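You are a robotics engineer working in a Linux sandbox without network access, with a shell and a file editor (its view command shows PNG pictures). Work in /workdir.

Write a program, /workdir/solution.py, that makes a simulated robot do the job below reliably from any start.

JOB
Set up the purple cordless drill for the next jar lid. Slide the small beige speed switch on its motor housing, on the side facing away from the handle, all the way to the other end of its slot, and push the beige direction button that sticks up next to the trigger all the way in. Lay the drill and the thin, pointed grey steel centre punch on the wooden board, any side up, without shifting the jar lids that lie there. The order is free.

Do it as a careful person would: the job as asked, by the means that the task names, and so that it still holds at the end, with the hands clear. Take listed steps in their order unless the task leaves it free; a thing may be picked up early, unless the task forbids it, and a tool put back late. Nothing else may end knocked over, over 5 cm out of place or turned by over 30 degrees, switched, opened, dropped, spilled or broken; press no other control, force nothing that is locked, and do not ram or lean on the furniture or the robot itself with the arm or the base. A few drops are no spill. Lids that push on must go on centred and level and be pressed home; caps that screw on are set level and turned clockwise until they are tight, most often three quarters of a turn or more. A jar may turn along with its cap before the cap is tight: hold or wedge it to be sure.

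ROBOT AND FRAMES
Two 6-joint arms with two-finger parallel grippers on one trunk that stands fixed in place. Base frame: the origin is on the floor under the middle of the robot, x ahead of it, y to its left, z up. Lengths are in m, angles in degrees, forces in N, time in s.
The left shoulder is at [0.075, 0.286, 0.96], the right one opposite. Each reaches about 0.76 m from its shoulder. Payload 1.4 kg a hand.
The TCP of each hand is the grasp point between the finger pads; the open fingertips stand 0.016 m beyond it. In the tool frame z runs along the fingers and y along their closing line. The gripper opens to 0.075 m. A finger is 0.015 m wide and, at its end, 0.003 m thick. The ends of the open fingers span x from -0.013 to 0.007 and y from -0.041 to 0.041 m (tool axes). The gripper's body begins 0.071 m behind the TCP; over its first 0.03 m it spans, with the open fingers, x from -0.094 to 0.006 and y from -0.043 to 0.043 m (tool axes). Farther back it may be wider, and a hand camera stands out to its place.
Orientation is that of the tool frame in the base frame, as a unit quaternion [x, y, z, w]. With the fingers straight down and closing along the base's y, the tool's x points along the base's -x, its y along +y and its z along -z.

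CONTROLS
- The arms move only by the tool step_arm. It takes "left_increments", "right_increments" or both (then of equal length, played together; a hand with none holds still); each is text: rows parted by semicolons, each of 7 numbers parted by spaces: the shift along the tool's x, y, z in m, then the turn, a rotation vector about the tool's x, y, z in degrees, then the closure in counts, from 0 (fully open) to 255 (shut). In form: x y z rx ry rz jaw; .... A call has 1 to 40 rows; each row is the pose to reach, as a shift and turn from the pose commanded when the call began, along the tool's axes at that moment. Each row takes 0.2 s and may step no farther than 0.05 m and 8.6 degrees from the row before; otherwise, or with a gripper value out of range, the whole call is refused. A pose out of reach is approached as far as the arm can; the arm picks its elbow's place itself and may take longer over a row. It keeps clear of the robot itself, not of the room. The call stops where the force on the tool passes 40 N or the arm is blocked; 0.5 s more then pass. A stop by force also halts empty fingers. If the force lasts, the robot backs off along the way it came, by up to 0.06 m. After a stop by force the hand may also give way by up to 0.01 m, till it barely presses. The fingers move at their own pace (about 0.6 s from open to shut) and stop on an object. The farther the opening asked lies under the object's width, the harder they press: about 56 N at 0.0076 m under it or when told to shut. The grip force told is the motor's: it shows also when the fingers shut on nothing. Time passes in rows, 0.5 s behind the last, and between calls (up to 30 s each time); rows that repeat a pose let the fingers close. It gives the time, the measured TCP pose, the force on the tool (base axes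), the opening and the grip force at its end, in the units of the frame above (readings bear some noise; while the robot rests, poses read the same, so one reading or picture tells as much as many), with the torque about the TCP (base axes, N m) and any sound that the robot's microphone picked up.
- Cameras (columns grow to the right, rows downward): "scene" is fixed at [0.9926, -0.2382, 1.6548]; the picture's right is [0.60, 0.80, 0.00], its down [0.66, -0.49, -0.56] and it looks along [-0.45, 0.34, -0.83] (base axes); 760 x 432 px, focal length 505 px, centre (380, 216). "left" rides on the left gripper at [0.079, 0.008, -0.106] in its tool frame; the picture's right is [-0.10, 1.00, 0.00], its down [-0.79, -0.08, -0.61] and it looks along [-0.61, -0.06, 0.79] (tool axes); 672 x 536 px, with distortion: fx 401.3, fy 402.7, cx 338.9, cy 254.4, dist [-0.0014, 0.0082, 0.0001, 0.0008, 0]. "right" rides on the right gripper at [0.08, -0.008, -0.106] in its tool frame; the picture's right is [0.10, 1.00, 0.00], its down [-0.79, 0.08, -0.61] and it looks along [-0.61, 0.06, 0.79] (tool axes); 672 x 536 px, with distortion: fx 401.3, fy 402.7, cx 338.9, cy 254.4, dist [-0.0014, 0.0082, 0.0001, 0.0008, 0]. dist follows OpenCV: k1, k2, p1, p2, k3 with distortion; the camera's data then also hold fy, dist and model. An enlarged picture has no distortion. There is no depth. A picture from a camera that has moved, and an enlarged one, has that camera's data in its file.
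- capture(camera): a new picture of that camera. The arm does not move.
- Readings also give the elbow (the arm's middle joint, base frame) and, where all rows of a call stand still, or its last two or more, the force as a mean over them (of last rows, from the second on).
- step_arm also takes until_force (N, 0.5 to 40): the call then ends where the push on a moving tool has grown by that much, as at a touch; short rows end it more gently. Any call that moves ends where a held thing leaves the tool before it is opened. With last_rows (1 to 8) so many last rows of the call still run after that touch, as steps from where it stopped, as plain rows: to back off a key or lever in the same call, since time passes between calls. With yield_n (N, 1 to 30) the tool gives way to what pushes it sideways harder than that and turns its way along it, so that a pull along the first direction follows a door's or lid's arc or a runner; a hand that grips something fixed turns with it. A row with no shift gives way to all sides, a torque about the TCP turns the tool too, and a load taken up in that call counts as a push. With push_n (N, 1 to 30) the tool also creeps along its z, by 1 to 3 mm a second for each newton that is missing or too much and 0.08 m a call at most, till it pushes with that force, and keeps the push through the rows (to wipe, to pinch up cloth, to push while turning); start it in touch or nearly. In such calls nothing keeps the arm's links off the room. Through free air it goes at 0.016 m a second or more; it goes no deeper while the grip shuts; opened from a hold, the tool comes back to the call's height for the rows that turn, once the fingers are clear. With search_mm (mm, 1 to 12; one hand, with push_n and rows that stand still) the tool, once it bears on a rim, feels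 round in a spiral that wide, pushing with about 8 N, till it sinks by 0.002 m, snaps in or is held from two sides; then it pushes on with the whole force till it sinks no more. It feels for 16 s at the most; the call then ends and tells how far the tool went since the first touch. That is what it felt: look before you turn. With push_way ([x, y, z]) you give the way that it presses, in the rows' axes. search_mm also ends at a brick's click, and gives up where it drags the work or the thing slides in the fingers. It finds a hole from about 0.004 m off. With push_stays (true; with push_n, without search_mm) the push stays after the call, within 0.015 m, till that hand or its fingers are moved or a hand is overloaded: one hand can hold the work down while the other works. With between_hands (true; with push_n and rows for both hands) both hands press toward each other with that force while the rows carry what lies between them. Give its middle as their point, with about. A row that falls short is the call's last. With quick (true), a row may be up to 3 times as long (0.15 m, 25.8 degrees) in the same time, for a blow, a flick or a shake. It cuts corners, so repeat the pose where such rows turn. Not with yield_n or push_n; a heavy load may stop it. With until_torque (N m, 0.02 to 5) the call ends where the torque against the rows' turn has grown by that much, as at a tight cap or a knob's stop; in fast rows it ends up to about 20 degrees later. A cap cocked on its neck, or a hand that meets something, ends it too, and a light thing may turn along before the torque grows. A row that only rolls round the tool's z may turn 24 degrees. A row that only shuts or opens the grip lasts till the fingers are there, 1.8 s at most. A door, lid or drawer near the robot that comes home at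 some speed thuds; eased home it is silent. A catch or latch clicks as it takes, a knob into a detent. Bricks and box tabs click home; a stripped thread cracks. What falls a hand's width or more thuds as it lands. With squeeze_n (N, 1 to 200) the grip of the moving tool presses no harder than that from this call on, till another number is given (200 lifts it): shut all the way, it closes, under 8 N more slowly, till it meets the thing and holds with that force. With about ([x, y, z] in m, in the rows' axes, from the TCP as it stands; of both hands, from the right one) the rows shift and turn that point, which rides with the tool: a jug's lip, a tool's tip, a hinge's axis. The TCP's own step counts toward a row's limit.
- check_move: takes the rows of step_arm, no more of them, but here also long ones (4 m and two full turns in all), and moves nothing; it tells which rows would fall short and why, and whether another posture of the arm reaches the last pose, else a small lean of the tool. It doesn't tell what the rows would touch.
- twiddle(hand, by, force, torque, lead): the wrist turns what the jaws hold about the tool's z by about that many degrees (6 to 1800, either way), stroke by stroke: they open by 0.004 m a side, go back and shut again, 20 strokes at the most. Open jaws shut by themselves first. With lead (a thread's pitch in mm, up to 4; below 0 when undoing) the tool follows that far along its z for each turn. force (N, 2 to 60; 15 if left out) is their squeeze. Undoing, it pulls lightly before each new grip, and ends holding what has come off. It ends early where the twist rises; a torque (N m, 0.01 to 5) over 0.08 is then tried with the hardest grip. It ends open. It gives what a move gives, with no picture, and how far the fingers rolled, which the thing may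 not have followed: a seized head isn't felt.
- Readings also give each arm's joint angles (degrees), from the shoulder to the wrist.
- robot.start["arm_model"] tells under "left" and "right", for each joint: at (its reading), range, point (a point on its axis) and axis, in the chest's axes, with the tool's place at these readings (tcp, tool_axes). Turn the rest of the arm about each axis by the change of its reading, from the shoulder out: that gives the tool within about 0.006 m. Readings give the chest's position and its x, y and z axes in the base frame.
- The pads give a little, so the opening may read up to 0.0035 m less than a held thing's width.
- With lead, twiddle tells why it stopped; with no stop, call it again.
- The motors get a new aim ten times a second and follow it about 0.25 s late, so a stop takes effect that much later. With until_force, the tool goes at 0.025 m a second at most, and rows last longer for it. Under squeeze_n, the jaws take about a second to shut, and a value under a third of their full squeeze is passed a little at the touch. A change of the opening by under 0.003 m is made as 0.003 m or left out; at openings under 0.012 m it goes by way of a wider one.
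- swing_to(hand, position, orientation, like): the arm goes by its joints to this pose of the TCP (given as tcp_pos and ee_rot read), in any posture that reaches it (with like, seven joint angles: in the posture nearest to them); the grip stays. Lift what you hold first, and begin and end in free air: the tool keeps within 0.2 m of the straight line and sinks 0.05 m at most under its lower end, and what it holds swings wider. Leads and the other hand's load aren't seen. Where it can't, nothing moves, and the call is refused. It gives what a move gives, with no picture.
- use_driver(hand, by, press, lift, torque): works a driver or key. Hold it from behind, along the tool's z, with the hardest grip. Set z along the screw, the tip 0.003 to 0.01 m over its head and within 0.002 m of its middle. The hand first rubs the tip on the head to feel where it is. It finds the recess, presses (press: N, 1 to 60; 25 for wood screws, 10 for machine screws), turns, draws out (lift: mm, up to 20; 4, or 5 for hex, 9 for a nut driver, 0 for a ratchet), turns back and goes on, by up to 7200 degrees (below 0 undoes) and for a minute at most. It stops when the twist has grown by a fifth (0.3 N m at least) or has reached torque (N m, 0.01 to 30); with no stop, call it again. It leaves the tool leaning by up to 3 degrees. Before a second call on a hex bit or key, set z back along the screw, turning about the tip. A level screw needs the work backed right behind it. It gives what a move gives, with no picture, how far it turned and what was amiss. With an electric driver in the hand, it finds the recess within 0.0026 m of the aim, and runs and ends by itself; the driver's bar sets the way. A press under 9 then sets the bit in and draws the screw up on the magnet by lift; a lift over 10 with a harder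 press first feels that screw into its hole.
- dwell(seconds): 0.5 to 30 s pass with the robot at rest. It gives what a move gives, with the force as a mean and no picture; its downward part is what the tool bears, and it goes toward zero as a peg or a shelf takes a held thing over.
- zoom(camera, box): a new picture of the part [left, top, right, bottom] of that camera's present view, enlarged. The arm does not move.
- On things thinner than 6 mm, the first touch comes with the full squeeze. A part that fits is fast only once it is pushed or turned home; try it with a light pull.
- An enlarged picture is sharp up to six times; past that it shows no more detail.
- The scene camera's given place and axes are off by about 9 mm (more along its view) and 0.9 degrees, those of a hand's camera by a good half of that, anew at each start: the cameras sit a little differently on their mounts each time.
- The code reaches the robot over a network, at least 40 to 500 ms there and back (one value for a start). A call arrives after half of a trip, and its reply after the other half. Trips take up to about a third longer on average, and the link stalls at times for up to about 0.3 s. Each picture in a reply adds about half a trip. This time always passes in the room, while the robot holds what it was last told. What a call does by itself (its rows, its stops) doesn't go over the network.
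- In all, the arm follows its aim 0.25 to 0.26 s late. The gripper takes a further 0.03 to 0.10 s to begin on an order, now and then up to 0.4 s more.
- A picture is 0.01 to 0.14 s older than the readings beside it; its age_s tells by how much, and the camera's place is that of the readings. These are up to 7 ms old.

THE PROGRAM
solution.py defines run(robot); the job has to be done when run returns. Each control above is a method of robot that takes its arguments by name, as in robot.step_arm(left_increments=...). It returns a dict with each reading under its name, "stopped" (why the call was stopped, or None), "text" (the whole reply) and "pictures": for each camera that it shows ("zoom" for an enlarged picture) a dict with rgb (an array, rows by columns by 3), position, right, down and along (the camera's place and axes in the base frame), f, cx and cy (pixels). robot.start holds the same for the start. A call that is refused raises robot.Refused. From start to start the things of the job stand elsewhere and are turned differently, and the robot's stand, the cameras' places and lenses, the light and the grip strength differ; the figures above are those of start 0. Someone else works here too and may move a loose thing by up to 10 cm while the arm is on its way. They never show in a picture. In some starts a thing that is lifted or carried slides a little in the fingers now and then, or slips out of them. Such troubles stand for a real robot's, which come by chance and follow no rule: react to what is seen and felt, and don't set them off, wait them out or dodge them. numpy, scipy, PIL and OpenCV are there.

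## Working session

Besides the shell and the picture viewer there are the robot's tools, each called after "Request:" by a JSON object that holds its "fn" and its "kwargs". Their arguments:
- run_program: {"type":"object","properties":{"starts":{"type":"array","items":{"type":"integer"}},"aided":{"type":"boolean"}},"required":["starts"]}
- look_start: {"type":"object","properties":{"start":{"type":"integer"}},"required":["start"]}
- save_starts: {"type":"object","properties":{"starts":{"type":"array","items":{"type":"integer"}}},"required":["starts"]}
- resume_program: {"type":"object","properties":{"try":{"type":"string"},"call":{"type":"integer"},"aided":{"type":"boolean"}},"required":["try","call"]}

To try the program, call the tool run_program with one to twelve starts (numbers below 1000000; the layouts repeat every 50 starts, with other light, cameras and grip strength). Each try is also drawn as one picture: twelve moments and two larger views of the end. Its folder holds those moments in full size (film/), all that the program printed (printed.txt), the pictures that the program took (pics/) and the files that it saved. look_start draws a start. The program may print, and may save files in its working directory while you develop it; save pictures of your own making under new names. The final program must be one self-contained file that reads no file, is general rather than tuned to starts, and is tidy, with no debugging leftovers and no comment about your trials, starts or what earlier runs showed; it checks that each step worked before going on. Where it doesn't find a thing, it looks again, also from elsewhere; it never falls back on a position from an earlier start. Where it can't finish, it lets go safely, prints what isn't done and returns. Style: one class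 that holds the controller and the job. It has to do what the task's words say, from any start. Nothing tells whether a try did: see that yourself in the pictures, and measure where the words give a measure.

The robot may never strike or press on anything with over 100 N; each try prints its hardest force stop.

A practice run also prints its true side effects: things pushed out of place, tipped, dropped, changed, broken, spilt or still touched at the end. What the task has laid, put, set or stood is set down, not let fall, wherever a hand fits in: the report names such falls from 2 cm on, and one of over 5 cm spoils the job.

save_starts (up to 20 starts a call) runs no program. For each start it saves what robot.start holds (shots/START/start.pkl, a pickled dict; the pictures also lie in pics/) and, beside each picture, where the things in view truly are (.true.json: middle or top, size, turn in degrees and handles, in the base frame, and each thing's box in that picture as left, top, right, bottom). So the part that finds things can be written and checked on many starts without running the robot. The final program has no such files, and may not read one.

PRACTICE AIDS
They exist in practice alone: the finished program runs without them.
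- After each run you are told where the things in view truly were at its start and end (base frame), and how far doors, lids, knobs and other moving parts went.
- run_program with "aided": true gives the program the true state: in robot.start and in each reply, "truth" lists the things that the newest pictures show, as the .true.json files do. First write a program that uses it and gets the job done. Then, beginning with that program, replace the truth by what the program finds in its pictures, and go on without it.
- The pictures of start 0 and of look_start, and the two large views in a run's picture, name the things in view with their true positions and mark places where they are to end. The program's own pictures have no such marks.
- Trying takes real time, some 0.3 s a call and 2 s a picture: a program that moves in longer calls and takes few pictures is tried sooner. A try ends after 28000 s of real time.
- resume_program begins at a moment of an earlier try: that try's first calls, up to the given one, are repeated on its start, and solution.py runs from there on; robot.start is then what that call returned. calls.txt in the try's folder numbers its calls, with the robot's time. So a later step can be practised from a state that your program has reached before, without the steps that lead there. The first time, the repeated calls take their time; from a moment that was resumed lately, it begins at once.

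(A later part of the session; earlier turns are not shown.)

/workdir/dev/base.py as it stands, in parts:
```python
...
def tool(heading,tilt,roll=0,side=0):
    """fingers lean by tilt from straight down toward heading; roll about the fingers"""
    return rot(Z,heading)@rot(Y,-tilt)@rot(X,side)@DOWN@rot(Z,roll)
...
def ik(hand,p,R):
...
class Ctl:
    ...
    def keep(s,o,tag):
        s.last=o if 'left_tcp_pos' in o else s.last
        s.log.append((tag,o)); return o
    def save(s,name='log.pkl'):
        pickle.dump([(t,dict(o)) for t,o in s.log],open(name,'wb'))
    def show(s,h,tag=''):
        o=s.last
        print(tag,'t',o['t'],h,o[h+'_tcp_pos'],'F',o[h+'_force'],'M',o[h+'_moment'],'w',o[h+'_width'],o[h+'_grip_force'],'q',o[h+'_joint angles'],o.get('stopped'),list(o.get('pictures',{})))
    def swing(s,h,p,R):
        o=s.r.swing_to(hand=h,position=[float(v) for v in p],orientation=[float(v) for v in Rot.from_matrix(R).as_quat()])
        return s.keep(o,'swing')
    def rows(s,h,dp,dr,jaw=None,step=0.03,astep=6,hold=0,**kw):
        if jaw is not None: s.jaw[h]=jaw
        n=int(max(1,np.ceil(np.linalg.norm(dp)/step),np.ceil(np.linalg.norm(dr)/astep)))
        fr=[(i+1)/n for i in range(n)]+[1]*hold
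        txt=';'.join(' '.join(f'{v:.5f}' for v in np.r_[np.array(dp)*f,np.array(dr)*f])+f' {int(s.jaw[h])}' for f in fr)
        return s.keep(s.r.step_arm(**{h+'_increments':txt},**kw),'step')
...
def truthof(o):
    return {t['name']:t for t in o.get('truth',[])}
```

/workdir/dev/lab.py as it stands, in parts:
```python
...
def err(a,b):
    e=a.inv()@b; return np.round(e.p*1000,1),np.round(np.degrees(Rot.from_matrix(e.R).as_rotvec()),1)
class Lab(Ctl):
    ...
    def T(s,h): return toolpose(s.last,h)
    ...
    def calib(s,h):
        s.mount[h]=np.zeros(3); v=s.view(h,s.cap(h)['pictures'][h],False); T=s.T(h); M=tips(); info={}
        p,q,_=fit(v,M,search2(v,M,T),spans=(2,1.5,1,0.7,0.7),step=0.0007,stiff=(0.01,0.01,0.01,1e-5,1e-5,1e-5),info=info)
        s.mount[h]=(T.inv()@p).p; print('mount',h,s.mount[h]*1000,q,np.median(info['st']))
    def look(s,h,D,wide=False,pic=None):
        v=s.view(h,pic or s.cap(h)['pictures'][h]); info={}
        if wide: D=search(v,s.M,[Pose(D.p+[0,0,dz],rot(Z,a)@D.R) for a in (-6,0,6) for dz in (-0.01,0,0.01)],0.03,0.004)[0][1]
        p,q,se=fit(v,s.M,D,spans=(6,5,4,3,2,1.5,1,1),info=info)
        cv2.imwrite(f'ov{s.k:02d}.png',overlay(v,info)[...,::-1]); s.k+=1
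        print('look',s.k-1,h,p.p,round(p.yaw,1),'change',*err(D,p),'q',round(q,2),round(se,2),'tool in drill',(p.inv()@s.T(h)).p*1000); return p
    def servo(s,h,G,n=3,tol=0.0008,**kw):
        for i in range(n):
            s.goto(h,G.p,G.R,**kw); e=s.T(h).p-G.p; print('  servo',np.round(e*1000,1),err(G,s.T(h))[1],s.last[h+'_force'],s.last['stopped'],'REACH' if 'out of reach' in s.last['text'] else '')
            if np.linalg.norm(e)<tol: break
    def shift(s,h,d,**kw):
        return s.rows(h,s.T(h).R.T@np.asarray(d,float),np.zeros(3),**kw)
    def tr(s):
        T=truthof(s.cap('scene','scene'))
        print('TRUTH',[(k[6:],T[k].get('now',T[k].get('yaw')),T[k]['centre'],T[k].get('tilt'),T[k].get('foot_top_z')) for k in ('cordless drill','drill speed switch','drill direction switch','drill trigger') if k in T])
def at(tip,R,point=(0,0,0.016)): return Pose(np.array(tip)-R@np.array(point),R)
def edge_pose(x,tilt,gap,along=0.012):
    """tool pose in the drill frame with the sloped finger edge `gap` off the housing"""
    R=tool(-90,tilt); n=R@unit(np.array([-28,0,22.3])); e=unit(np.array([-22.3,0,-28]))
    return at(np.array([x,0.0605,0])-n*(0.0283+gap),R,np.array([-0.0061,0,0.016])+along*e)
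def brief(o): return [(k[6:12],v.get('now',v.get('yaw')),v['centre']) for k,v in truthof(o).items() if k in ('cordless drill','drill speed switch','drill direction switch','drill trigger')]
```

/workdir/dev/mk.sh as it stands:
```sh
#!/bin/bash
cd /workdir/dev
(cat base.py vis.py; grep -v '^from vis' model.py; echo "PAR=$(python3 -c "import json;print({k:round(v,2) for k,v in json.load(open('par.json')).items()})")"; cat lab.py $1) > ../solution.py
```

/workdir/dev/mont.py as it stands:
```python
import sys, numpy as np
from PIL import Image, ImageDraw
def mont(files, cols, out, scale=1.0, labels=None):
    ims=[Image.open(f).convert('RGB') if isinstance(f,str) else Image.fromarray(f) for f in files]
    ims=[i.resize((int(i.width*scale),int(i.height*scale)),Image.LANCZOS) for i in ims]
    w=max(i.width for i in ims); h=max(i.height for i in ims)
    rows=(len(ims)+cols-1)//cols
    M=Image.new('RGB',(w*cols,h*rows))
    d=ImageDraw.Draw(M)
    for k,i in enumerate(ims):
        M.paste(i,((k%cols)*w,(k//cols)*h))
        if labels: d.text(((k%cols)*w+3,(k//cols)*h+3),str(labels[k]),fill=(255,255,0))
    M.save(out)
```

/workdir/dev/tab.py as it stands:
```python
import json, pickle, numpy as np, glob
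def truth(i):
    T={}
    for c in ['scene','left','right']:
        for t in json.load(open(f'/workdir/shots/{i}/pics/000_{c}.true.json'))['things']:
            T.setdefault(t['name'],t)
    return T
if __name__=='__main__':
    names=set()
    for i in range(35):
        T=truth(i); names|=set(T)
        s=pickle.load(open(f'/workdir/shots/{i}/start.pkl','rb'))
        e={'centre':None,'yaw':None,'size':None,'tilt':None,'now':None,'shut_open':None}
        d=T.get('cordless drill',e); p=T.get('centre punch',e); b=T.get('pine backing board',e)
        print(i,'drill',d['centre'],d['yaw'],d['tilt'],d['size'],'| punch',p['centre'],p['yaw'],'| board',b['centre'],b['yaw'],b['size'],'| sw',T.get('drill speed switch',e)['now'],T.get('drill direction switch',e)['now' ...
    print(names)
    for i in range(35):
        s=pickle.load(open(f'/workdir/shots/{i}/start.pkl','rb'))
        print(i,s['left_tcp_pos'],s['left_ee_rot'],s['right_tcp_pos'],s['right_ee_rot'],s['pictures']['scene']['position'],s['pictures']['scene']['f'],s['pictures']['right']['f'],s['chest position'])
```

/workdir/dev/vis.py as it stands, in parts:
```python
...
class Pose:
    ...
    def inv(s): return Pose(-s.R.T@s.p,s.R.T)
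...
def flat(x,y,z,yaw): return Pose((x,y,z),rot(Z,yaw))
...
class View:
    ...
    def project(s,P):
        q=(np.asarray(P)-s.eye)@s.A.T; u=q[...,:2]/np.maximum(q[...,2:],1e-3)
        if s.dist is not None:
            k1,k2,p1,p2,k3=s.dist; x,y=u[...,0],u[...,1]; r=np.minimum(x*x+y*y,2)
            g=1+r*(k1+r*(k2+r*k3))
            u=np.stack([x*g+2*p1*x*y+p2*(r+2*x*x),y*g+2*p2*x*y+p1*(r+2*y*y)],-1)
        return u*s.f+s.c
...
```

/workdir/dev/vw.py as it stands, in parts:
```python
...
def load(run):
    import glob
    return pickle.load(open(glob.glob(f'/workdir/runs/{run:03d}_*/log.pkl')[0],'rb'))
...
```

```bash
cd /workdir; ls view runs runs/008*; cat runs/008*/printed.txt | cut -c1-260 | head -90; python3 -c "
import json
for t in json.load(open('shots/0/pics/000_scene.true.json'))['things']: print(t)"
```

```text
runs:
004_start0
005_start0
006_start23
007_start23
008_start23

runs/008_start23:
calls.txt
film
film.png
log.pkl
ov00.png
ov01.png
ov02.png
ov03.png
ov04.png
ov05.png
ov06.png
ov07.png
ov08.png
ov09.png
ov10.png
ov11.png
ov12.png
ov13.png
ov14.png
ov15.png
ov16.png
ov17.png
ov18.png
ov19.png
ov20.png
pics
printed.txt
solution.py

view:
a.png
b.png
m0.png
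m1.png
m2.png
mount right [-3.6972  8.3162 -2.9777] 0.5544554455445545 0.2565778669688461
look 0 right [ 0.4172 -0.1858  0.7861] 93.9 change [-1.5  3.   3.1] [ 3.9  2.7 -2.2] q 0.5 0.88 tool in drill [ 35.167  119.6805  73.8122]
  servo [1.7 1.4 5.4] [-0.2 -1.   0.1] [-1.2, 1.6, 3.3] None 
  servo [-1.1 -0.8 -1.5] [ 0.3  0.3 -0.2] [-0.2, 0.3, 1.6] None 
  servo [-1.1 -0.8 -1.8] [ 0.3  0.4 -0.1] [0.5, 1.9, 0.0] None 
look 1 right [ 0.4178 -0.1833  0.7887] 93.7 change [ 2.3 -0.6  2.8] [-2.1 -0.2 -0.1] q 0.52 0.55 tool in drill [ 29.7777 112.6988   8.6991]
  servo [0.  0.7 2.3] [-0.3  0.3  0.1] [1.2, 1.0, 4.7] None 
  servo [-0.1  1.   2.2] [-0.4  0.3  0.1] [0.9, 2.0, 4.8] None 
  servo [-0.7  1.1  1. ] [-0.1 -0.2 -0.1] [-0.2, 0.3, 6.9] None 
look 2 right [ 0.4178 -0.1832  0.79  ] 93.8 change [0.1 0.  1.4] [-1.1  0.2  0.1] q 0.55 0.58 tool in drill [ 34.1355 104.9828   8.8587]
[0.033  0.1046 0.0071]
slide t 16.5 right [0.3112, -0.1571, 0.7972] F [-0.9, 2.5, 3.9] M [-0.07, -0.1, 0.01] w 0.0 39.2 q [32.0, 13.6, 0.0, 134.6, 16.3, 100.6, 26.0] None []
look 3 right [ 0.4182 -0.1843  0.7902] 93.5 change [-1.1 -0.2  0.1] [-0.   0.1 -0.3] q 0.59 0.58 tool in drill [ 33.1662 105.2153   7.6208]
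[('speed ', -0.0, [0.322, -0.174, 0.793]), ('direct', 0.004, [0.383, -0.182, 0.797]), ('ss dri', 90.0, [0.412, -0.188, 0.793]), ('trigge', -0.0, [0.401, -0.165, 0.793])]
slide t 18.2 right [0.3106, -0.1587, 0.7963] F [-0.1, 4.4, 6.2] M [-0.06, -0.11, -0.02] w 0.0 39.3 q [31.6, 13.5, 0.0, 135.1, 15.8, 100.2, 25.4] None []
look 4 right [ 0.4181 -0.1844  0.7898] 93.4 change [-0.1  0.  -0.3] [-0. -0. -0.] q 0.61 0.57 tool in drill [ 31.7045 105.9047   6.9888]
[('speed ', 0.0, [0.322, -0.174, 0.793]), ('direct', 0.004, [0.383, -0.182, 0.797]), ('ss dri', 90.0, [0.412, -0.188, 0.793]), ('trigge', -0.0, [0.401, -0.165, 0.793])]
slide t 19.9 right [0.3105, -0.1592, 0.7962] F [-1.8, 3.8, 3.7] M [-0.07, -0.15, -0.03] w 0.0 39.6 q [31.0, 13.2, 0.0, 135.5, 15.2, 99.1, 24.7] None []
look 5 right [ 0.4183 -0.1848  0.7899] 93.5 change [-0.4 -0.1 -0. ] [-0.1  0.   0.1] q 0.59 0.58 tool in drill [ 31.8208 106.0376   7.0154]
[('speed ', 0.0, [0.322, -0.174, 0.793]), ('direct', 0.004, [0.383, -0.182, 0.797]), ('ss dri', 90.0, [0.412, -0.188, 0.793]), ('trigge', -0.0, [0.401, -0.165, 0.793])]
slide t 21.6 right [0.3105, -0.1606, 0.7959] F [-3.2, 4.5, 5.2] M [-0.14, -0.1, -0.05] w 0.0 39.3 q [30.3, 13.0, 0.0, 135.9, 14.8, 98.2, 24.2] None []
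look 6 right [ 0.4183 -0.1849  0.79  ] 93.4 change [-0.1 -0.1  0.1] [-0.   0.1 -0.2] q 0.55 0.56 tool in drill [ 30.2309 106.2758   6.631 ]
[('speed ', 0.0, [0.322, -0.174, 0.793]), ('direct', 0.004, [0.383, -0.182, 0.797]), ('ss dri', 90.0, [0.412, -0.188, 0.793]), ('trigge', -0.0, [0.401, -0.165, 0.793])]
slide t 23.4 right [0.3103, -0.1616, 0.7957] F [-0.7, 4.4, 4.3] M [0.04, -0.03, 0.02] w 0.0 39.4 q [29.8, 12.6, 0.0, 136.4, 14.2, 97.6, 23.7] None []
look 7 right [ 0.4184 -0.1851  0.7898] 93.5 change [-0.2 -0.1 -0.2] [-0.1  0.   0.1] q 0.55 0.56 tool in drill [ 29.6568 106.5233   6.7348]
[('speed ', 0.0, [0.322, -0.174, 0.793]), ('direct', 0.004, [0.383, -0.182, 0.797]), ('ss dri', 90.0, [0.412, -0.188, 0.793]), ('trigge', -0.0, [0.401, -0.165, 0.793])]
slide t 25.2 right [0.3104, -0.167, 0.7958] F [0.2, 3.9, 1.5] M [-0.05, 0.03, 0.03] w 0.0 38.9 q [28.8, 12.3, 0.0, 136.9, 14.2, 97.4, 22.9] None []
look 8 right [ 0.4189 -0.1858  0.7893] 94.1 change [-0.7 -0.4 -0.5] [ 0.  -0.1  0.6] q 0.59 0.55 tool in drill [ 26.1378 106.9151   6.9675]
[('speed ', 0.0001, [0.323, -0.176, 0.793]), ('direct', 0.004, [0.384, -0.184, 0.797]), ('ss dri', 90.0, [0.413, -0.189, 0.793]), ('trigge', -0.0, [0.402, -0.166, 0.793])]
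slide t 26.9 right [0.311, -0.1714, 0.7956] F [0.1, 3.5, 0.9] M [0.06, -0.04, -0.04] w 0.0 39.4 q [28.0, 12.0, 0.0, 137.4, 13.9, 97.2, 22.1] None []
look 9 right [ 0.4198 -0.1877  0.7892] 95.6 change [-2.  -0.8 -0.2] [ 0.  -0.   1.5] q 0.55 0.54 tool in drill [ 26.4336 106.8236   6.7142]
[('speed ', 0.0002, [0.324, -0.181, 0.793]), ('direct', 0.004, [0.385, -0.186, 0.797]), ('ss dri', 92.0, [0.415, -0.191, 0.793]), ('trigge', -0.0, [0.403, -0.169, 0.793])]
look 10 right [ 0.4178 -0.1898  0.7883] 97.0 change [-1.8  2.2 -1. ] [ 0.4 -0.3  1.4] q 0.65 0.69 tool in drill [ 20.472  115.2624  71.0749]
  servo [0.6 1.5 5.7] [ 0.1 -1.   0.3] [-5.9, -2.1, -1.2] None 
  servo [ 0.6 -0.3 -1.3] [-0.1  0.2  0.1] [1.0, 0.7, 0.1] None 
  servo [ 0.6 -0.7 -1.3] [-0.1  0.2  0.1] [-0.5, -0.6, 0.0] None 
look 11 right [ 0.4162 -0.1949  0.79  ] 97.1 change [-4.9  2.2  1.5] [-0.2 -0.6  0.2] q 0.64 0.61 tool in drill [11.4362 28.7068 68.9406]
  servo [2.4 1.3 4.7] [ 0.  -0.7 -0. ] [1.9, 2.3, 1.9] None 
  servo [-0.7 -0.4 -1.2] [0.1 0.3 0.1] [0.4, 0.5, 1.5] None 
  servo [-1.3 -0.7 -2.5] [-0.2  0.3 -0.3] [1.6, 1.6, 1.1] None 
look 12 right [ 0.4163 -0.1941  0.7893] 97.0 change [ 0.8 -0.2 -0.8] [ 0.2 -0.  -0.1] q 0.58 0.61 tool in drill [ 5.1307 33.5127 44.8954]
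push t 39.5 right [0.3837, -0.1913, 0.834] F [-3.7, -0.8, 1.2] M [-0.01, -0.06, -0.03] w 0.0 38.9 q [19.0, 24.1, 0.0, 108.8, 38.5, 93.8, 11.1] None []
look 13 right [ 0.4162 -0.1939  0.7893] 97.0 change [0.2 0.1 0.1] [-0.   0.1 -0. ] q 0.56 0.61 tool in drill [ 4.9359 32.7017 44.3721]
[('speed ', 0.0001, [0.323, -0.184, 0.793]), ('direct', 0.004, [0.385, -0.189, 0.797]), ('ss dri', 93.0, [0.414, -0.193, 0.793]), ('trigge', -0.0, [0.402, -0.17, 0.793])]
push t 41.2 right [0.3837, -0.1909, 0.8339] F [-1.6, -0.4, 3.0] M [-0.03, -0.02, -0.04] w 0.0 39.2 q [19.1, 24.1, 0.0, 108.8, 38.4, 93.8, 11.1] None []
look 14 right [ 0.4162 -0.1937  0.7891] 97.0 change [ 0.3  0.  -0.2] [ 0.1 -0.   0. ] q 0.59 0.61 tool in drill [ 5.1235 32.6998 44.4379]
[('speed ', 0.0, [0.323, -0.184, 0.793]), ('direct', 0.004, [0.385, -0.189, 0.797]), ('ss dri', 93.0, [0.414, -0.193, 0.793]), ('trigge', -0.0, [0.402, -0.17, 0.793])]
push t 43.0 right [0.3838, -0.1912, 0.8337] F [-2.7, -0.7, 3.7] M [0.02, -0.02, -0.06] w 0.0 39.0 q [19.0, 24.1, 0.0, 108.8, 38.4, 93.8, 11.1] None []
look 15 right [ 0.4163 -0.1938  0.7892] 97.0 change [-0.2 -0.1  0. ] [-0.1  0.   0. ] q 0.6 0.61 tool in drill [ 4.9684 32.6636 44.2234]
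[('speed ', 0.0, [0.323, -0.184, 0.793]), ('direct', 0.0039, [0.385, -0.189, 0.797]), ('ss dri', 93.0, [0.414, -0.193, 0.793]), ('trigge', -0.0, [0.402, -0.17, 0.793])]
push t 44.8 right [0.3837, -0.1909, 0.8336] F [-1.4, -0.1, 5.9] M [-0.06, 0.02, 0.01] w 0.0 39.3 q [19.1, 24.1, 0.0, 108.8, 38.4, 93.8, 11.1] None []
look 16 right [ 0.4162 -0.1937  0.789 ] 97.0 change [ 0.2  0.1 -0.2] [ 0. -0.  0.] q 0.62 0.61 tool in drill [ 5.1002 32.6714 44.2803]
[('speed ', 0.0, [0.323, -0.184, 0.793]), ('direct', 0.0038, [0.385, -0.189, 0.797]), ('ss dri', 93.0, [0.414, -0.193, 0.793]), ('trigge', -0.0, [0.402, -0.17, 0.793])]
push t 46.6 right [0.3837, -0.1909, 0.8271] F [0.5, 0.2, 4.1] M [0.01, 0.11, -0.01] w 0.0 39.1 q [19.0, 24.9, 0.0, 109.4, 37.2, 93.8, 11.1] None []
look 17 right [ 0.4164 -0.1937  0.789 ] 97.0 change [-0.  -0.2  0. ] [ 0.1  0.  -0. ] q 0.71 0.58 tool in drill [ 5.3704 32.8533 37.7098]
[('speed ', 0.0, [0.323, -0.184, 0.793]), ('direct', -0.0029, [0.385, -0.189, 0.79]), ('ss dri', 93.0, [0.414, -0.193, 0.793]), ('trigge', -0.0, [0.402, -0.17, 0.793])]
push t 48.5 right [0.3837, -0.1907, 0.827] F [0.0, -0.4, 5.9] M [0.05, -0.02, -0.03] w 0.0 39.4 q [19.1, 24.9, 0.0, 109.4, 37.1, 93.8, 11.1] None []
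look 18 right [ 0.4163 -0.1934  0.7889] 97.0 change [ 0.3  0.1 -0.1] [-0.  0.  0.] q 0.68 0.58 tool in drill [ 5.2869 32.7489 37.7694]
[('speed ', 0.0, [0.323, -0.184, 0.793]), ('direct', -0.003, [0.385, -0.189, 0.79]), ('ss dri', 93.0, [0.414, -0.193, 0.793]), ('trigge', -0.0, [0.402, -0.17, 0.793])]
push t 50.4 right [0.3838, -0.1909, 0.8268] F [-0.9, 0.7, 9.0] M [0.0, 0.03, -0.05] w 0.0 39.4 q [19.0, 25.0, 0.0, 109.4, 37.1, 93.8, 11.1] None []
look 19 right [ 0.4165 -0.1937  0.7887] 97.0 change [-0.3 -0.1 -0.2] [ 0.1  0.  -0. ] q 0.7 0.58 tool in drill [ 5.3425 32.814  37.685 ]
[('speed ', 0.0, [0.323, -0.184, 0.793]), ('direct', -0.003, [0.385, -0.189, 0.79]), ('ss dri', 93.0, [0.414, -0.193, 0.793]), ('trigge', -0.0, [0.402, -0.17, 0.793])]
look 20 right [ 0.4158 -0.1948  0.7894] 97.1 change [-1.   0.8  0.6] [-0.3 -0.1  0.1] q 0.57 0.65 tool in drill [ 4.9487 35.2978 79.3287]
TRUTH [('ss drill', 93.0, [0.414, -0.193, 0.793], 90, [0.76, 0.826]), ('speed switch', 0.0, [0.323, -0.184, 0.793], None, None), ('direction switch', -0.004, [0.385, -0.189, 0.789], None, None), ('trigger', -0.0, [0.402, -0.17, 0.793], None, None)]
{'name': 'drill speed switch', 'centre': [0.598, -0.214, 0.793], 'moves': 'slides', 'axis': [0.71, -0.71, 0.0], 'now': 0.0, 'shut_open': [0.0, 0.009]}
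{'name': 'drill direction switch', 'centre': [0.647, -0.176, 0.797], 'moves': 'slides', 'axis': [0.0, 0.0, 1.0], 'now': 0.004, 'shut_open': [-0.004, 0.004], 'box': [286, 332, 292, 339]}
{'name': 'cordless drill', 'centre': [0.672, -0.16, 0.793], 'size': [0.137, 0.066, 0.178], 'yaw': 135.0, 'tilt': 90, 'foot_top_z': [0.76, 0.826], 'box': [248, 300, 356, 382]}
{'name': 'backing board', 'top': [0.687, 0.273, 0.793], 'size': [0.26, 0.22], 'yaw': 162.0}
{'name': 'centre punch', 'centre': [0.333, -0.017, 0.765], 'size': [0.102, 0.01, 0.011], 'yaw': 155.0, 'tilt': 0, 'foot_top_z': [0.76, 0.771], 'box': [277, 172, 285, 210]}
{'name': 'pine backing board', 'centre': [0.639, 0.288, 0.776], 'size': [0.41, 0.268, 0.033], 'yaw': 162.0, 'tilt': 0, 'foot_top_z': [0.76, 0.793], 'box': [388, 126, 590, 323]}
{'name': 'screw band', 'centre': [0.471, 0.276, 0.801], 'size': [0.072, 0.072, 0.016], 'yaw': -123.0, 'tilt': 180, 'foot_top_z': [0.793, 0.808], 'box': [409, 144, 442, 173]}
{'name': 'drill chuck', 'centre': [0.56, -0.134, 0.793], 'moves': 'turns', 'axis': [-0.71, 0.71, 0.0], 'pivot': [0.545, -0.119, 0.793], 'now': -0.0, 'shut_open': [0.0, 360.0], 'box': [274, 240, 302, 304]}
{'name': 'pilot-holed jar lid', 'centre': [0.471, 0.276, 0.796], 'size': [0.068, 0.068, 0.004], 'yaw': -123.0, 'tilt': 180, 'foot_top_z': [0.794, 0.798], 'box': [410, 149, 441, 169]}
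{'name': 'chalk marker', 'centre': [0.354, 0.398, 0.768], 'size': [0.015, 0.015, 0.124], 'yaw': -41.0, 'tilt': 90, 'foot_top_z': [0.758, 0.778], 'box': [408, 110, 447, 119]}
{'name': 'drill trigger', 'centre': [0.648, -0.151, 0.793], 'moves': 'slides', 'axis': [0.71, -0.71, 0.0], 'now': -0.0, 'shut_open': [0.0, 0.007], 'box': [296, 325, 311, 337]}
{'name': 'tall chalkboard sticker', 'centre': [0.269, 0.425, 0.761], 'size': [0.044, 0.064, 0.0], 'yaw': -49.0, 'tilt': 0, 'foot_top_z': [0.761, 0.761], 'box': [404, 86, 433, 101]}
```

View /workdir/start0/pics/000_scene.png

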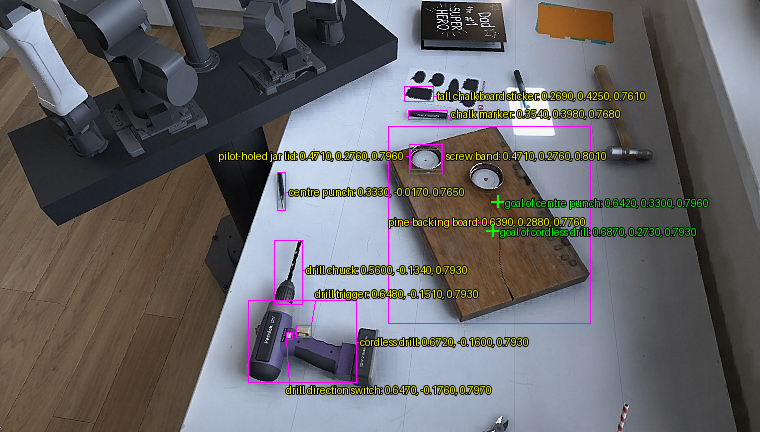

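```bash
cd /workdir/dev; cat > t6.py <<'E'
import pickle,numpy as np,cv2
from vis import *
from mont import mont
from tab import truth
ims=[];ids=[0,1,2,3,5,8,13,19,23,30,37,44]
for i in range(50):
    s=pickle.load(open(f'../shots/{i}/start.pkl','rb')); T=truth(i)
    v=View(s['pictures']['scene'])
    g=lambda n:(np.round(T[n]['centre'][:2],2).tolist(),T[n]['yaw']) if n in T else None
    print(i,np.round(v.eye,2),int(v.f[0]),'D',g('cordless drill'),'P',g('centre punch'),'B',g('pine backing board'),'M',g('chalk marker'),[n for n in T if 'bit' in n and (print(T[n]['centre'],T[n]['size'],end=' ') or 1)])
    if i in ids:
        gy,gx=np.meshgrid(np.arange(0.8,-0.8,-0.0033),np.arange(1.1,0,-0.0033))
        uv=v.project(np.stack([gx,gy,gx*0+0.76],-1)).astype(np.float32)
        im=cv2.remap((255*(v.rgb/255.)**.6).astype(np.uint8),uv[...,0],uv[...,1],1)
        for y in (-.3,.3): cv2.circle(im,(int((0.8-y)/.0033),int((1.1-.06)/.0033)),int(.5/.0033),(255,0,0),1)
        ims.append(im)
mont(ims,3,'../view/a.png',1,ids)
E
python3 t6.py
```

```text
0 [ 0.99 -0.24  1.65] 504 D ([0.67, -0.16], 135.0) P ([0.33, -0.02], 155.0) B ([0.64, 0.29], 162.0) M ([0.35, 0.4], -41.0) []
1 [ 1.3  -0.1   1.81] 593 D ([0.6, -0.16], 135.0) P ([0.2, 0.03], -50.0) B ([0.49, 0.22], -37.0) M ([0.28, 0.4], -41.0) []
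2 [ 1.07 -0.53  1.51] 565 D ([0.64, -0.2], 135.0) P ([0.38, 0.1], 102.0) B ([0.63, 0.21], -58.0) M ([0.32, 0.36], -41.0) []
3 [ 1.43 -0.59  1.58] 593 D ([0.64, -0.2], 135.0) P ([0.3, 0.07], -108.0) B ([0.57, 0.2], -141.0) M ([0.32, 0.36], -41.0) []
4 [ 0.68 -0.73  1.62] 593 D ([0.71, -0.2], 135.0) P ([0.53, -0.03], 90.0) B ([0.65, 0.24], 40.0) M ([0.39, 0.36], -41.0) []
5 [ 1.25 -0.39  1.47] 593 D ([0.64, -0.2], 135.0) P ([0.32, 0.14], 141.0) B ([0.68, 0.23], -62.0) M ([0.32, 0.36], -41.0) []
6 [ 1.02 -0.74  1.9 ] 593 D ([0.67, -0.23], 135.0) P ([0.29, 0.04], -161.0) B ([0.56, 0.19], 58.0) M ([0.35, 0.33], -41.0) []
7 [0.52 0.62 1.59] 529 D ([0.67, -0.16], 135.0) P ([0.4, 0.01], 158.0) B ([0.66, 0.21], 34.0) M None []
8 [ 1.29 -0.69  1.72] 593 D ([0.71, -0.2], 135.0) P ([0.45, -0.05], 58.0) B ([0.6, 0.18], -33.0) M ([0.39, 0.36], -41.0) []
9 [ 0.49 -0.71  1.54] 593 D ([0.6, -0.16], 135.0) P ([0.29, 0.12], 159.0) B ([0.5, 0.23], 152.0) M ([0.28, 0.4], -41.0) []
10 [ 0.94 -0.28  1.7 ] 498 D ([0.64, -0.2], 135.0) P ([0.31, 0.03], 56.0) B ([0.53, 0.23], 42.0) M ([0.32, 0.36], -41.0) []
11 [ 0.33 -0.57  1.69] 593 D ([0.6, -0.16], 135.0) P ([0.24, 0.11], 128.0) B ([0.52, 0.2], -128.0) M ([0.28, 0.4], -41.0) []
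12 [ 0.95 -0.59  1.53] 593 D ([0.64, -0.12], 135.0) P ([0.44, 0.06], 27.0) B ([0.68, 0.32], -45.0) M ([0.32, 0.43], -41.0) []
13 [0.24 0.63 1.57] 488 D ([0.64, -0.2], 135.0) P ([0.24, 0.06], -93.0) B ([0.55, 0.22], 49.0) M ([0.32, 0.36], -41.0) []
14 [ 1.16 -0.87  1.64] 593 D ([0.6, -0.16], 135.0) P ([0.39, 0.09], 179.0) B ([0.6, 0.3], -139.0) M ([0.28, 0.4], -41.0) []
15 [ 1.12 -0.37  1.59] 593 D ([0.64, -0.2], 135.0) P ([0.36, 0.06], -114.0) B ([0.68, 0.2], -42.0) M ([0.32, 0.36], -41.0) []
16 [ 1.35 -0.52  1.6 ] 593 D ([0.6, -0.16], 135.0) P ([0.34, 0.1], 1.0) B ([0.53, 0.23], -45.0) M ([0.28, 0.4], -41.0) []
17 [ 1.02 -0.    1.74] 524 D ([0.64, -0.2], 135.0) P ([0.42, -0.02], 168.0) B ([0.56, 0.27], 30.0) M ([0.32, 0.36], -41.0) []
18 [ 1.05 -0.18  1.7 ] 582 D ([0.64, -0.2], 135.0) P ([0.36, -0.05], 123.0) B ([0.6, 0.2], 60.0) M ([0.32, 0.36], -41.0) []
19 [ 0.01 -0.71  1.58] 503 D ([0.31, -0.54], 90.0) P ([0.2, -0.06], 92.0) B ([0.58, -0.22], -106.0) M ([0.48, 0.08], -86.0) []
20 [ 0.76 -0.54  1.71] 593 D ([0.64, -0.2], 135.0) P ([0.31, 0.13], 64.0) B ([0.65, 0.23], -136.0) M ([0.32, 0.36], -41.0) []
21 [ 0.87 -0.41  1.49] 507 D ([0.6, -0.16], 135.0) P ([0.32, 0.08], 137.0) B ([0.53, 0.23], 125.0) M ([0.28, 0.4], -41.0) []
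22 [ 0.98 -0.43  1.41] 500 D ([0.67, -0.16], 135.0) P ([0.41, -0.01], 25.0) B ([0.6, 0.23], -45.0) M ([0.35, 0.4], -41.0) []
23 [ 0.48 -0.75  1.37] 585 D ([0.41, -0.19], 90.0) P ([0.49, 0.3], 123.0) B ([0.68, 0.05], 179.0) M None []
24 [ 0.16 -0.56  1.71] 593 D ([0.64, -0.2], 135.0) P ([0.32, -0.02], 96.0) B ([0.57, 0.21], -17.0) M ([0.32, 0.36], -41.0) []
25 [0.34 0.58 1.62] 451 D ([0.6, -0.16], 135.0) P ([0.23, 0.04], 98.0) B ([0.49, 0.25], -162.0) M ([0.28, 0.4], -41.0) []
26 [ 0.53 -0.77  1.62] 593 D ([0.67, -0.23], 135.0) P ([0.35, 0.17], -56.0) B ([0.71, 0.18], -130.0) M ([0.35, 0.33], -41.0) []
27 [ 0.8  -0.63  1.64] 593 D ([0.67, -0.16], 135.0) P ([0.5, 0.06], -35.0) B ([0.69, 0.24], -47.0) M ([0.35, 0.4], -41.0) []
28 [0.39 0.53 1.69] 467 D ([0.67, -0.23], 135.0) P ([0.32, 0.02], -44.0) B ([0.55, 0.22], -138.0) M ([0.35, 0.33], -41.0) []
29 [ 1.01 -0.42  1.39] 507 D ([0.67, -0.16], 135.0) P ([0.44, 0.14], 157.0) B ([0.6, 0.23], -45.0) M ([0.35, 0.4], -41.0) []
30 [ 1.21 -0.62  1.74] 593 D ([0.64, -0.2], 135.0) P ([0.35, 0.06], -58.0) B ([0.63, 0.22], 15.0) M ([0.32, 0.36], -41.0) []
31 [ 1.02 -0.52  1.54] 564 D ([0.64, -0.2], 135.0) P ([0.27, 0.1], 125.0) B ([0.57, 0.22], -148.0) M ([0.32, 0.36], -41.0) []
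32 [0.27 0.44 1.52] 440 D ([0.67, -0.23], 135.0) P ([0.26, 0.02], 13.0) B ([0.52, 0.08], 128.0) M ([0.35, 0.33], -41.0) []
33 [0.1  0.73 1.9 ] 593 D ([0.6, -0.16], 135.0) P ([0.26, 0.05], 49.0) B ([0.53, 0.24], -97.0) M ([0.28, 0.4], -41.0) []
34 [ 1.09 -0.42  1.42] 513 D ([0.71, -0.2], 135.0) P ([0.48, -0.06], 109.0) B ([0.59, 0.24], 65.0) M ([0.39, 0.36], -41.0) []
35 [ 0.97 -0.51  1.66] 560 D ([0.71, -0.2], 135.0) P ([0.47, -0.01], -136.0) B ([0.64, 0.28], 39.0) M ([0.39, 0.36], -41.0) []
36 [ 0.92 -0.34  1.55] 452 D ([0.64, -0.2], 135.0) P ([0.35, 0.03], -126.0) B ([0.59, 0.24], -43.0) M ([0.32, 0.36], -41.0) []
37 [ 1.13 -0.38  1.44] 575 D ([0.64, -0.2], 135.0) P ([0.33, 0.22], -40.0) B ([0.57, 0.26], -52.0) M ([0.32, 0.36], -41.0) []
38 [ 0.78 -0.89  1.95] 593 D ([0.67, -0.23], 135.0) P ([0.39, 0.01], 111.0) B ([0.65, 0.14], -149.0) M ([0.35, 0.33], -41.0) []
39 [ 0.85 -0.5   1.52] 499 D ([0.71, -0.2], 135.0) P ([0.4, 0.04], -121.0) B ([0.61, 0.21], -52.0) M ([0.39, 0.36], -41.0) []
40 [ 0.89 -0.49  1.7 ] 533 D ([0.67, -0.23], 135.0) P ([0.38, -0.04], 34.0) B ([0.6, 0.16], -66.0) M ([0.35, 0.33], -41.0) []
41 [ 1.2  -0.35  1.45] 593 D ([0.67, -0.23], 135.0) P ([0.29, 0.11], -93.0) B ([0.6, 0.08], -143.0) M ([0.35, 0.33], -41.0) []
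42 [ 0.06 -0.43  1.72] 392 D ([0.64, -0.2], 135.0) P ([0.27, 0.09], -130.0) B ([0.58, 0.27], 58.0) M ([0.32, 0.36], -41.0) []
43 [ 1.12 -0.39  1.56] 567 D ([0.64, -0.2], 135.0) P ([0.24, 0.16], -22.0) B ([0.59, 0.24], 76.0) M ([0.32, 0.36], -41.0) []
44 [ 1.52 -0.28  1.85] 593 D ([0.67, -0.23], 135.0) P ([0.38, 0.05], -90.0) B ([0.7, 0.2], -112.0) M ([0.35, 0.33], -41.0) []
45 [ 1.06 -0.69  1.41] 548 D ([0.67, -0.23], 135.0) P ([0.34, 0.1], 156.0) B ([0.62, 0.21], 67.0) M ([0.35, 0.33], -41.0) []
46 [ 0.65 -0.8   1.44] 593 D ([0.6, -0.16], 135.0) P ([0.32, -0.02], -68.0) B ([0.55, 0.21], 17.0) M ([0.28, 0.4], -41.0) []
47 [ 0.96 -0.49  1.67] 544 D ([0.67, -0.23], 135.0) P ([0.41, -0.0], -29.0) B ([0.62, 0.19], 161.0) M ([0.35, 0.33], -41.0) []
48 [ 1.1  -0.32  1.46] 563 D ([0.64, -0.12], 135.0) P ([0.32, 0.02], 28.0) B ([0.52, 0.26], 135.0) M ([0.32, 0.43], -41.0) []
49 [ 1.09 -0.29  1.64] 557 D ([0.64, -0.2], 135.0) P ([0.42, 0.08], -46.0) B ([0.61, 0.26], -22.0) M ([0.32, 0.36], -41.0) []
```

View /workdir/view/a.png

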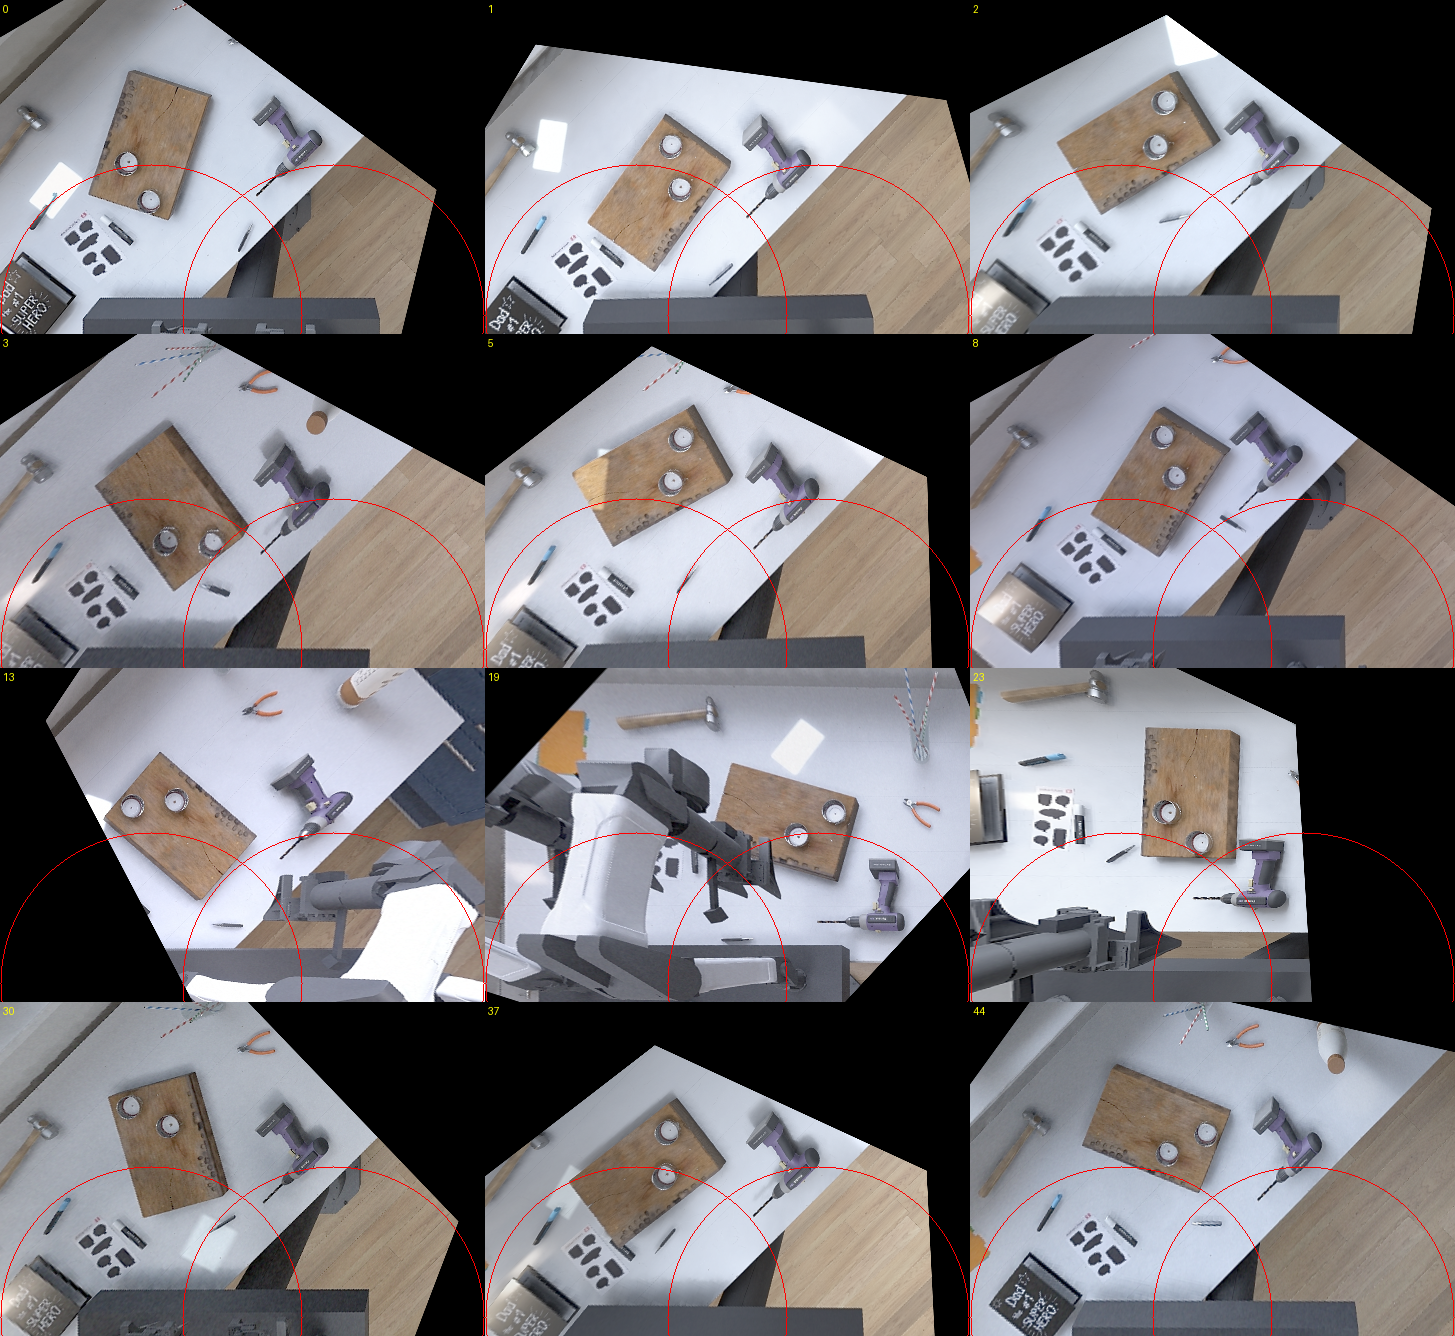

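```bash
cd /workdir/dev
cat > e6.py <<'E'
def run(robot):
    c=Lab(robot); h='right'; g='left'
    T=truthof(robot.start); d=T['cordless drill']; D=flat(*d['centre'],d['yaw'])
    c.swing(g,(0.25,0.5,1.05),tool(30,10))
    c.swing(h,(0.33,-0.40,0.90),tool(0,0)); c.calib(h)
    G=D@Pose((0,0,0.06))@edge_pose(0.033,35,0.01); c.swing(h,G.p,G.R); DR=c.look(h,D,True)
    c.rows(h,[0,0,0],[0,0,0],jaw=255)
    c.swing(g,(0.40,0.10,0.95),tool(-60,20)); 
    R=tool(-170,38); B=np.array([-0.010,-0.035,0.020])
    G=D@at(B+[0,0,0.06],R); c.swing(g,G.p,G.R); c.rows(g,[0,0,0],[0,0,0],jaw=255); DL=c.look(g,D,True)
    c.servo(g,DL@at(B+[0,0,0.015],R)); DL=c.look(g,DL); c.servo(g,DL@at(B+[0,0,0.01],R))
    for i in range(4):
        c.shift(g,[0,0,-0.01],step=0.004,hold=3); c.show(g,'press')
    c.tr()
    D=DR
    c.servo(h,D@edge_pose(0.036,35,0.008,0.012)); D=c.look(h,D)
    c.servo(h,D@edge_pose(0.036,35,0.000,0.012)); D=c.look(h,D)
    c.shift(h,D.R@[0,-0.006,0],step=0.002); c.show(h,'lean')
    for i in range(10):
        c.shift(h,D.R@[-0.006,0,0],step=0.002,hold=3); c.show(h,'slide'); print('   left',c.last['left_force']); D=c.look(h,D); print(brief(c.last))
    c.tr()
    c.shift(h,D.R@[0.04,0.006,0]); c.show(h,'back'); c.shift(h,D.R@[0,0.02,0.06]); c.show(h,'back')
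    c.shift(g,[0,0,0.10]); c.tr(); c.swing(g,(0.25,0.5,1.05),tool(30,10))
    # handle grasp and lift
    c.rows(h,[0,0,0],[0,0,0],jaw=0); c.shift(h,[0,0,0.04])
    Gd=Pose((-0.009,-0.025,-0.003),tool(-102,20))
    c.servo(h,D@Pose((0,0,0.07))@Gd); D=c.look(h,D,True); c.servo(h,D@Pose((0,0,0.03))@Gd); D=c.look(h,D);c.servo(h,D@Gd); D=c.look(h,D)
    c.keep(robot.dwell(seconds=1),'dwell'); c.show(h,'before')
    c.rows(h,[0,0,0],[0,0,0],jaw=255); c.show(h,'grip'); D=c.look(h,D); print(brief(c.last))
    H=c.T(h).inv()@D
    for i in range(4):
        c.shift(h,[0,0,0.015],step=0.005,hold=4); c.show(h,'lift'); D=c.look(h,c.T(h)@H); print(err(H,c.T(h).inv()@D)); c.tr()
    for i in range(5):
        c.shift(h,[0,0,-0.014],step=0.005,hold=4); c.show(h,'lower'); c.tr()
    c.rows(h,[0,0,0],[0,0,0],jaw=0); c.shift(h,[0,0,0.09]); D=c.look(h,D,True); c.tr()
    Gd=Pose((0.057,0.0605,0.0),tool(-180,10))
    c.servo(h,D@Pose((0,0,0.08))@Gd); D=c.look(h,D,True); c.servo(h,D@Pose((0,0,0.04))@Gd); D=c.look(h,D);c.servo(h,D@Gd); D=c.look(h,D)
    c.rows(h,[0,0,0],[0,0,0],jaw=255); c.show(h,'grip'); D=c.look(h,D); c.tr()
    c.shift(h,[0,0,0.008],step=0.005,hold=4); c.show(h,'lift'); c.tr()
    c.shift(h,D.R@[0.06,0,0],step=0.01,hold=4); c.show(h,'drag'); c.tr()
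    for i in range(3):
        c.shift(h,[0,0,0.012],step=0.005,hold=4); c.show(h,'lift'); c.tr()
    c.shift(h,[0,0,-0.046],step=0.005,hold=4); c.rows(h,[0,0,0],[0,0,0],jaw=0); c.shift(h,[0,0,0.09]); c.tr()
    c.save()
E
./mk.sh e6.py
```

```text
(no output)
```

Request:
{"fn": "run_program", "kwargs": {"starts": [23], "aided": true}}

```text
start 23: the program crashed; ended at 10 s after 8 calls; force stops 0; side effects: none; picture: runs/009_start23/film.png
truly, at the start (base frame, m): drill speed switch middle [0.322, -0.174, 0.793], slid to 0.0 (shut 0.0, open 0.009); drill direction switch middle [0.383, -0.182, 0.797], slid to 0.004 (shut -0.004, open 0.004); cordless drill middle [0.412, -0.188, 0.793], turned 90.0 degrees; backing board top [0.734, 0.053, 0.793], turned 179.0 degrees; centre punch middle [0.491, 0.295, 0.765], turned 123.0 degrees; pine backing board middle [0.684, 0.053, 0.776], turned 179.0 degrees; drill chuck middle [0.351, -0.091, 0.793], turned to -0.0 degrees (shut 0.0, open 360.0); drill trigger middle [0.401, -0.165, 0.793], slid to -0.0 (shut 0.0, open 0.007); battery pack middle [0.509, -0.194, 0.793], turned 90.0 degrees; screw band middle [0.526, -0.007, 0.801], turned -106.0 degrees; pilot-holed jar lid middle [0.526, -0.007, 0.796], turned -106.0 degrees; screw band middle [0.62, 0.095, 0.801], turned -120.0 degrees; drilled jar lid middle [0.62, 0.095, 0.796], turned -120.0 degrees
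truly, at the end (base frame, m): drill speed switch middle [0.322, -0.174, 0.793], slid to 0.0 (shut 0.0, open 0.009); drill direction switch middle [0.383, -0.182, 0.797], slid to 0.004 (shut -0.004, open 0.004); cordless drill middle [0.412, -0.188, 0.793], turned 90.0 degrees; backing board top [0.734, 0.053, 0.793], turned 179.0 degrees; centre punch middle [0.491, 0.295, 0.765], turned 123.0 degrees; pine backing board middle [0.684, 0.053, 0.776], turned 179.0 degrees; drill chuck middle [0.351, -0.091, 0.793], turned to -0.0 degrees (shut 0.0, open 360.0); drill trigger middle [0.401, -0.165, 0.793], slid to -0.0 (shut 0.0, open 0.007); screw band middle [0.526, -0.007, 0.801], turned -106.0 degrees; pilot-holed jar lid middle [0.526, -0.007, 0.796], turned -106.0 degrees; battery pack middle [0.509, -0.194, 0.793], turned 90.0 degrees; screw band middle [0.62, 0.095, 0.801], turned -120.0 degrees; drilled jar lid middle [0.62, 0.095, 0.796], turned -120.0 degrees; chalk marker middle [0.582, 0.431, 0.768], turned -86.0 degrees
truly, parts that move: drill speed switch slides from 0 (shut) to 9 (open) mm: 0 at the start, 0 to 0 on the way, 0 at the end; drill direction switch slides from -4 (shut) to 4 (open) mm: 4 at the start, 4 to 4 on the way, 4 at the end; drill chuck turns from 0 (shut) to 360 (open) degrees: -0 at the start, -0 to -0 on the way, -0 at the end; drill trigger slides from 0 (shut) to 7 (open) mm: -0 at the start, -0 to -0 on the way, -0 at the end; clippers handle turns from 0 (shut) to 20 (open) degrees: 20 at the start, 20 to 20 on the way, 20 at the end
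mount right [-3.6972  8.3162 -2.9777] 0.5544554455445545 0.2565778669688461
look 0 right [ 0.418  -0.1874  0.7882] 93.1 change [1.2 5.9 5.2] [ 2.8  3.6 -3. ] q 0.55 0.89 tool in drill [ 35.7577 119.7754  61.5116]
Traceback (most recent call last):
  File "solution.py", line 310, in run
    G=D@at(B+[0,0,0.06],R); c.swing(g,G.p,G.R); c.rows(g,[0,0,0],[0,0,0],jaw=255); DL=c.look(g,D,True)
                            ~~~~~~~^^^^^^^^^^^
  File "solution.py", line 40, in swing
    o=s.r.swing_to(hand=h,position=[float(v) for v in p],orientation=[float(v) for v in Rot.from_matrix(R).as_quat()])
Refused: it found no way there; nothing moved
```

```bash
cd /workdir/dev; python3 -c "
from base import *
for hd,t in ((-60,40),(-60,48),(-55,55),(-70,50)):
  for dz in (0,0.06):
    R=tool(hd,t); p=np.array([0.412+0.030,-0.188-0.008,0.813+dz])-0.016*R[:,2]; print(hd,t,ik('left',p,R))
"; sed -i 's/R=tool(-170,38); B=np.array(\[-0.010,-0.035,0.020\])/R=tool(-155,48); B=np.array([-0.008,-0.030,0.020])/' e6.py; ./mk.sh e6.py
```

```text
-60 40 [-51.2323  60.3689  55.4515  24.5109  -5.6228   6.7381   0.4824]
-60 40 [-51.2323  58.0134  46.2048  36.1131  -5.6228   6.7381   0.4957]
-60 48 [-50.8543  54.0726  72.414    5.8782  -6.7836   6.1484   0.4501]
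-60 48 [-50.8543  49.3127  66.9595  16.0926  -6.7836   6.1484   0.4616]
-55 55 [-51.7547  51.0536  83.7176  -9.7279  -2.6579   1.8628   0.423 ]
-55 55 [-51.7547  44.8799  80.0439   0.1195  -2.6579   1.8628   0.4323]
-70 50 [-48.689   54.3784  72.8476   4.7829 -16.1649  14.0769   0.4491]
-70 50 [-48.689   49.4436  67.6864  14.879  -16.1649  14.0769   0.4601]
```

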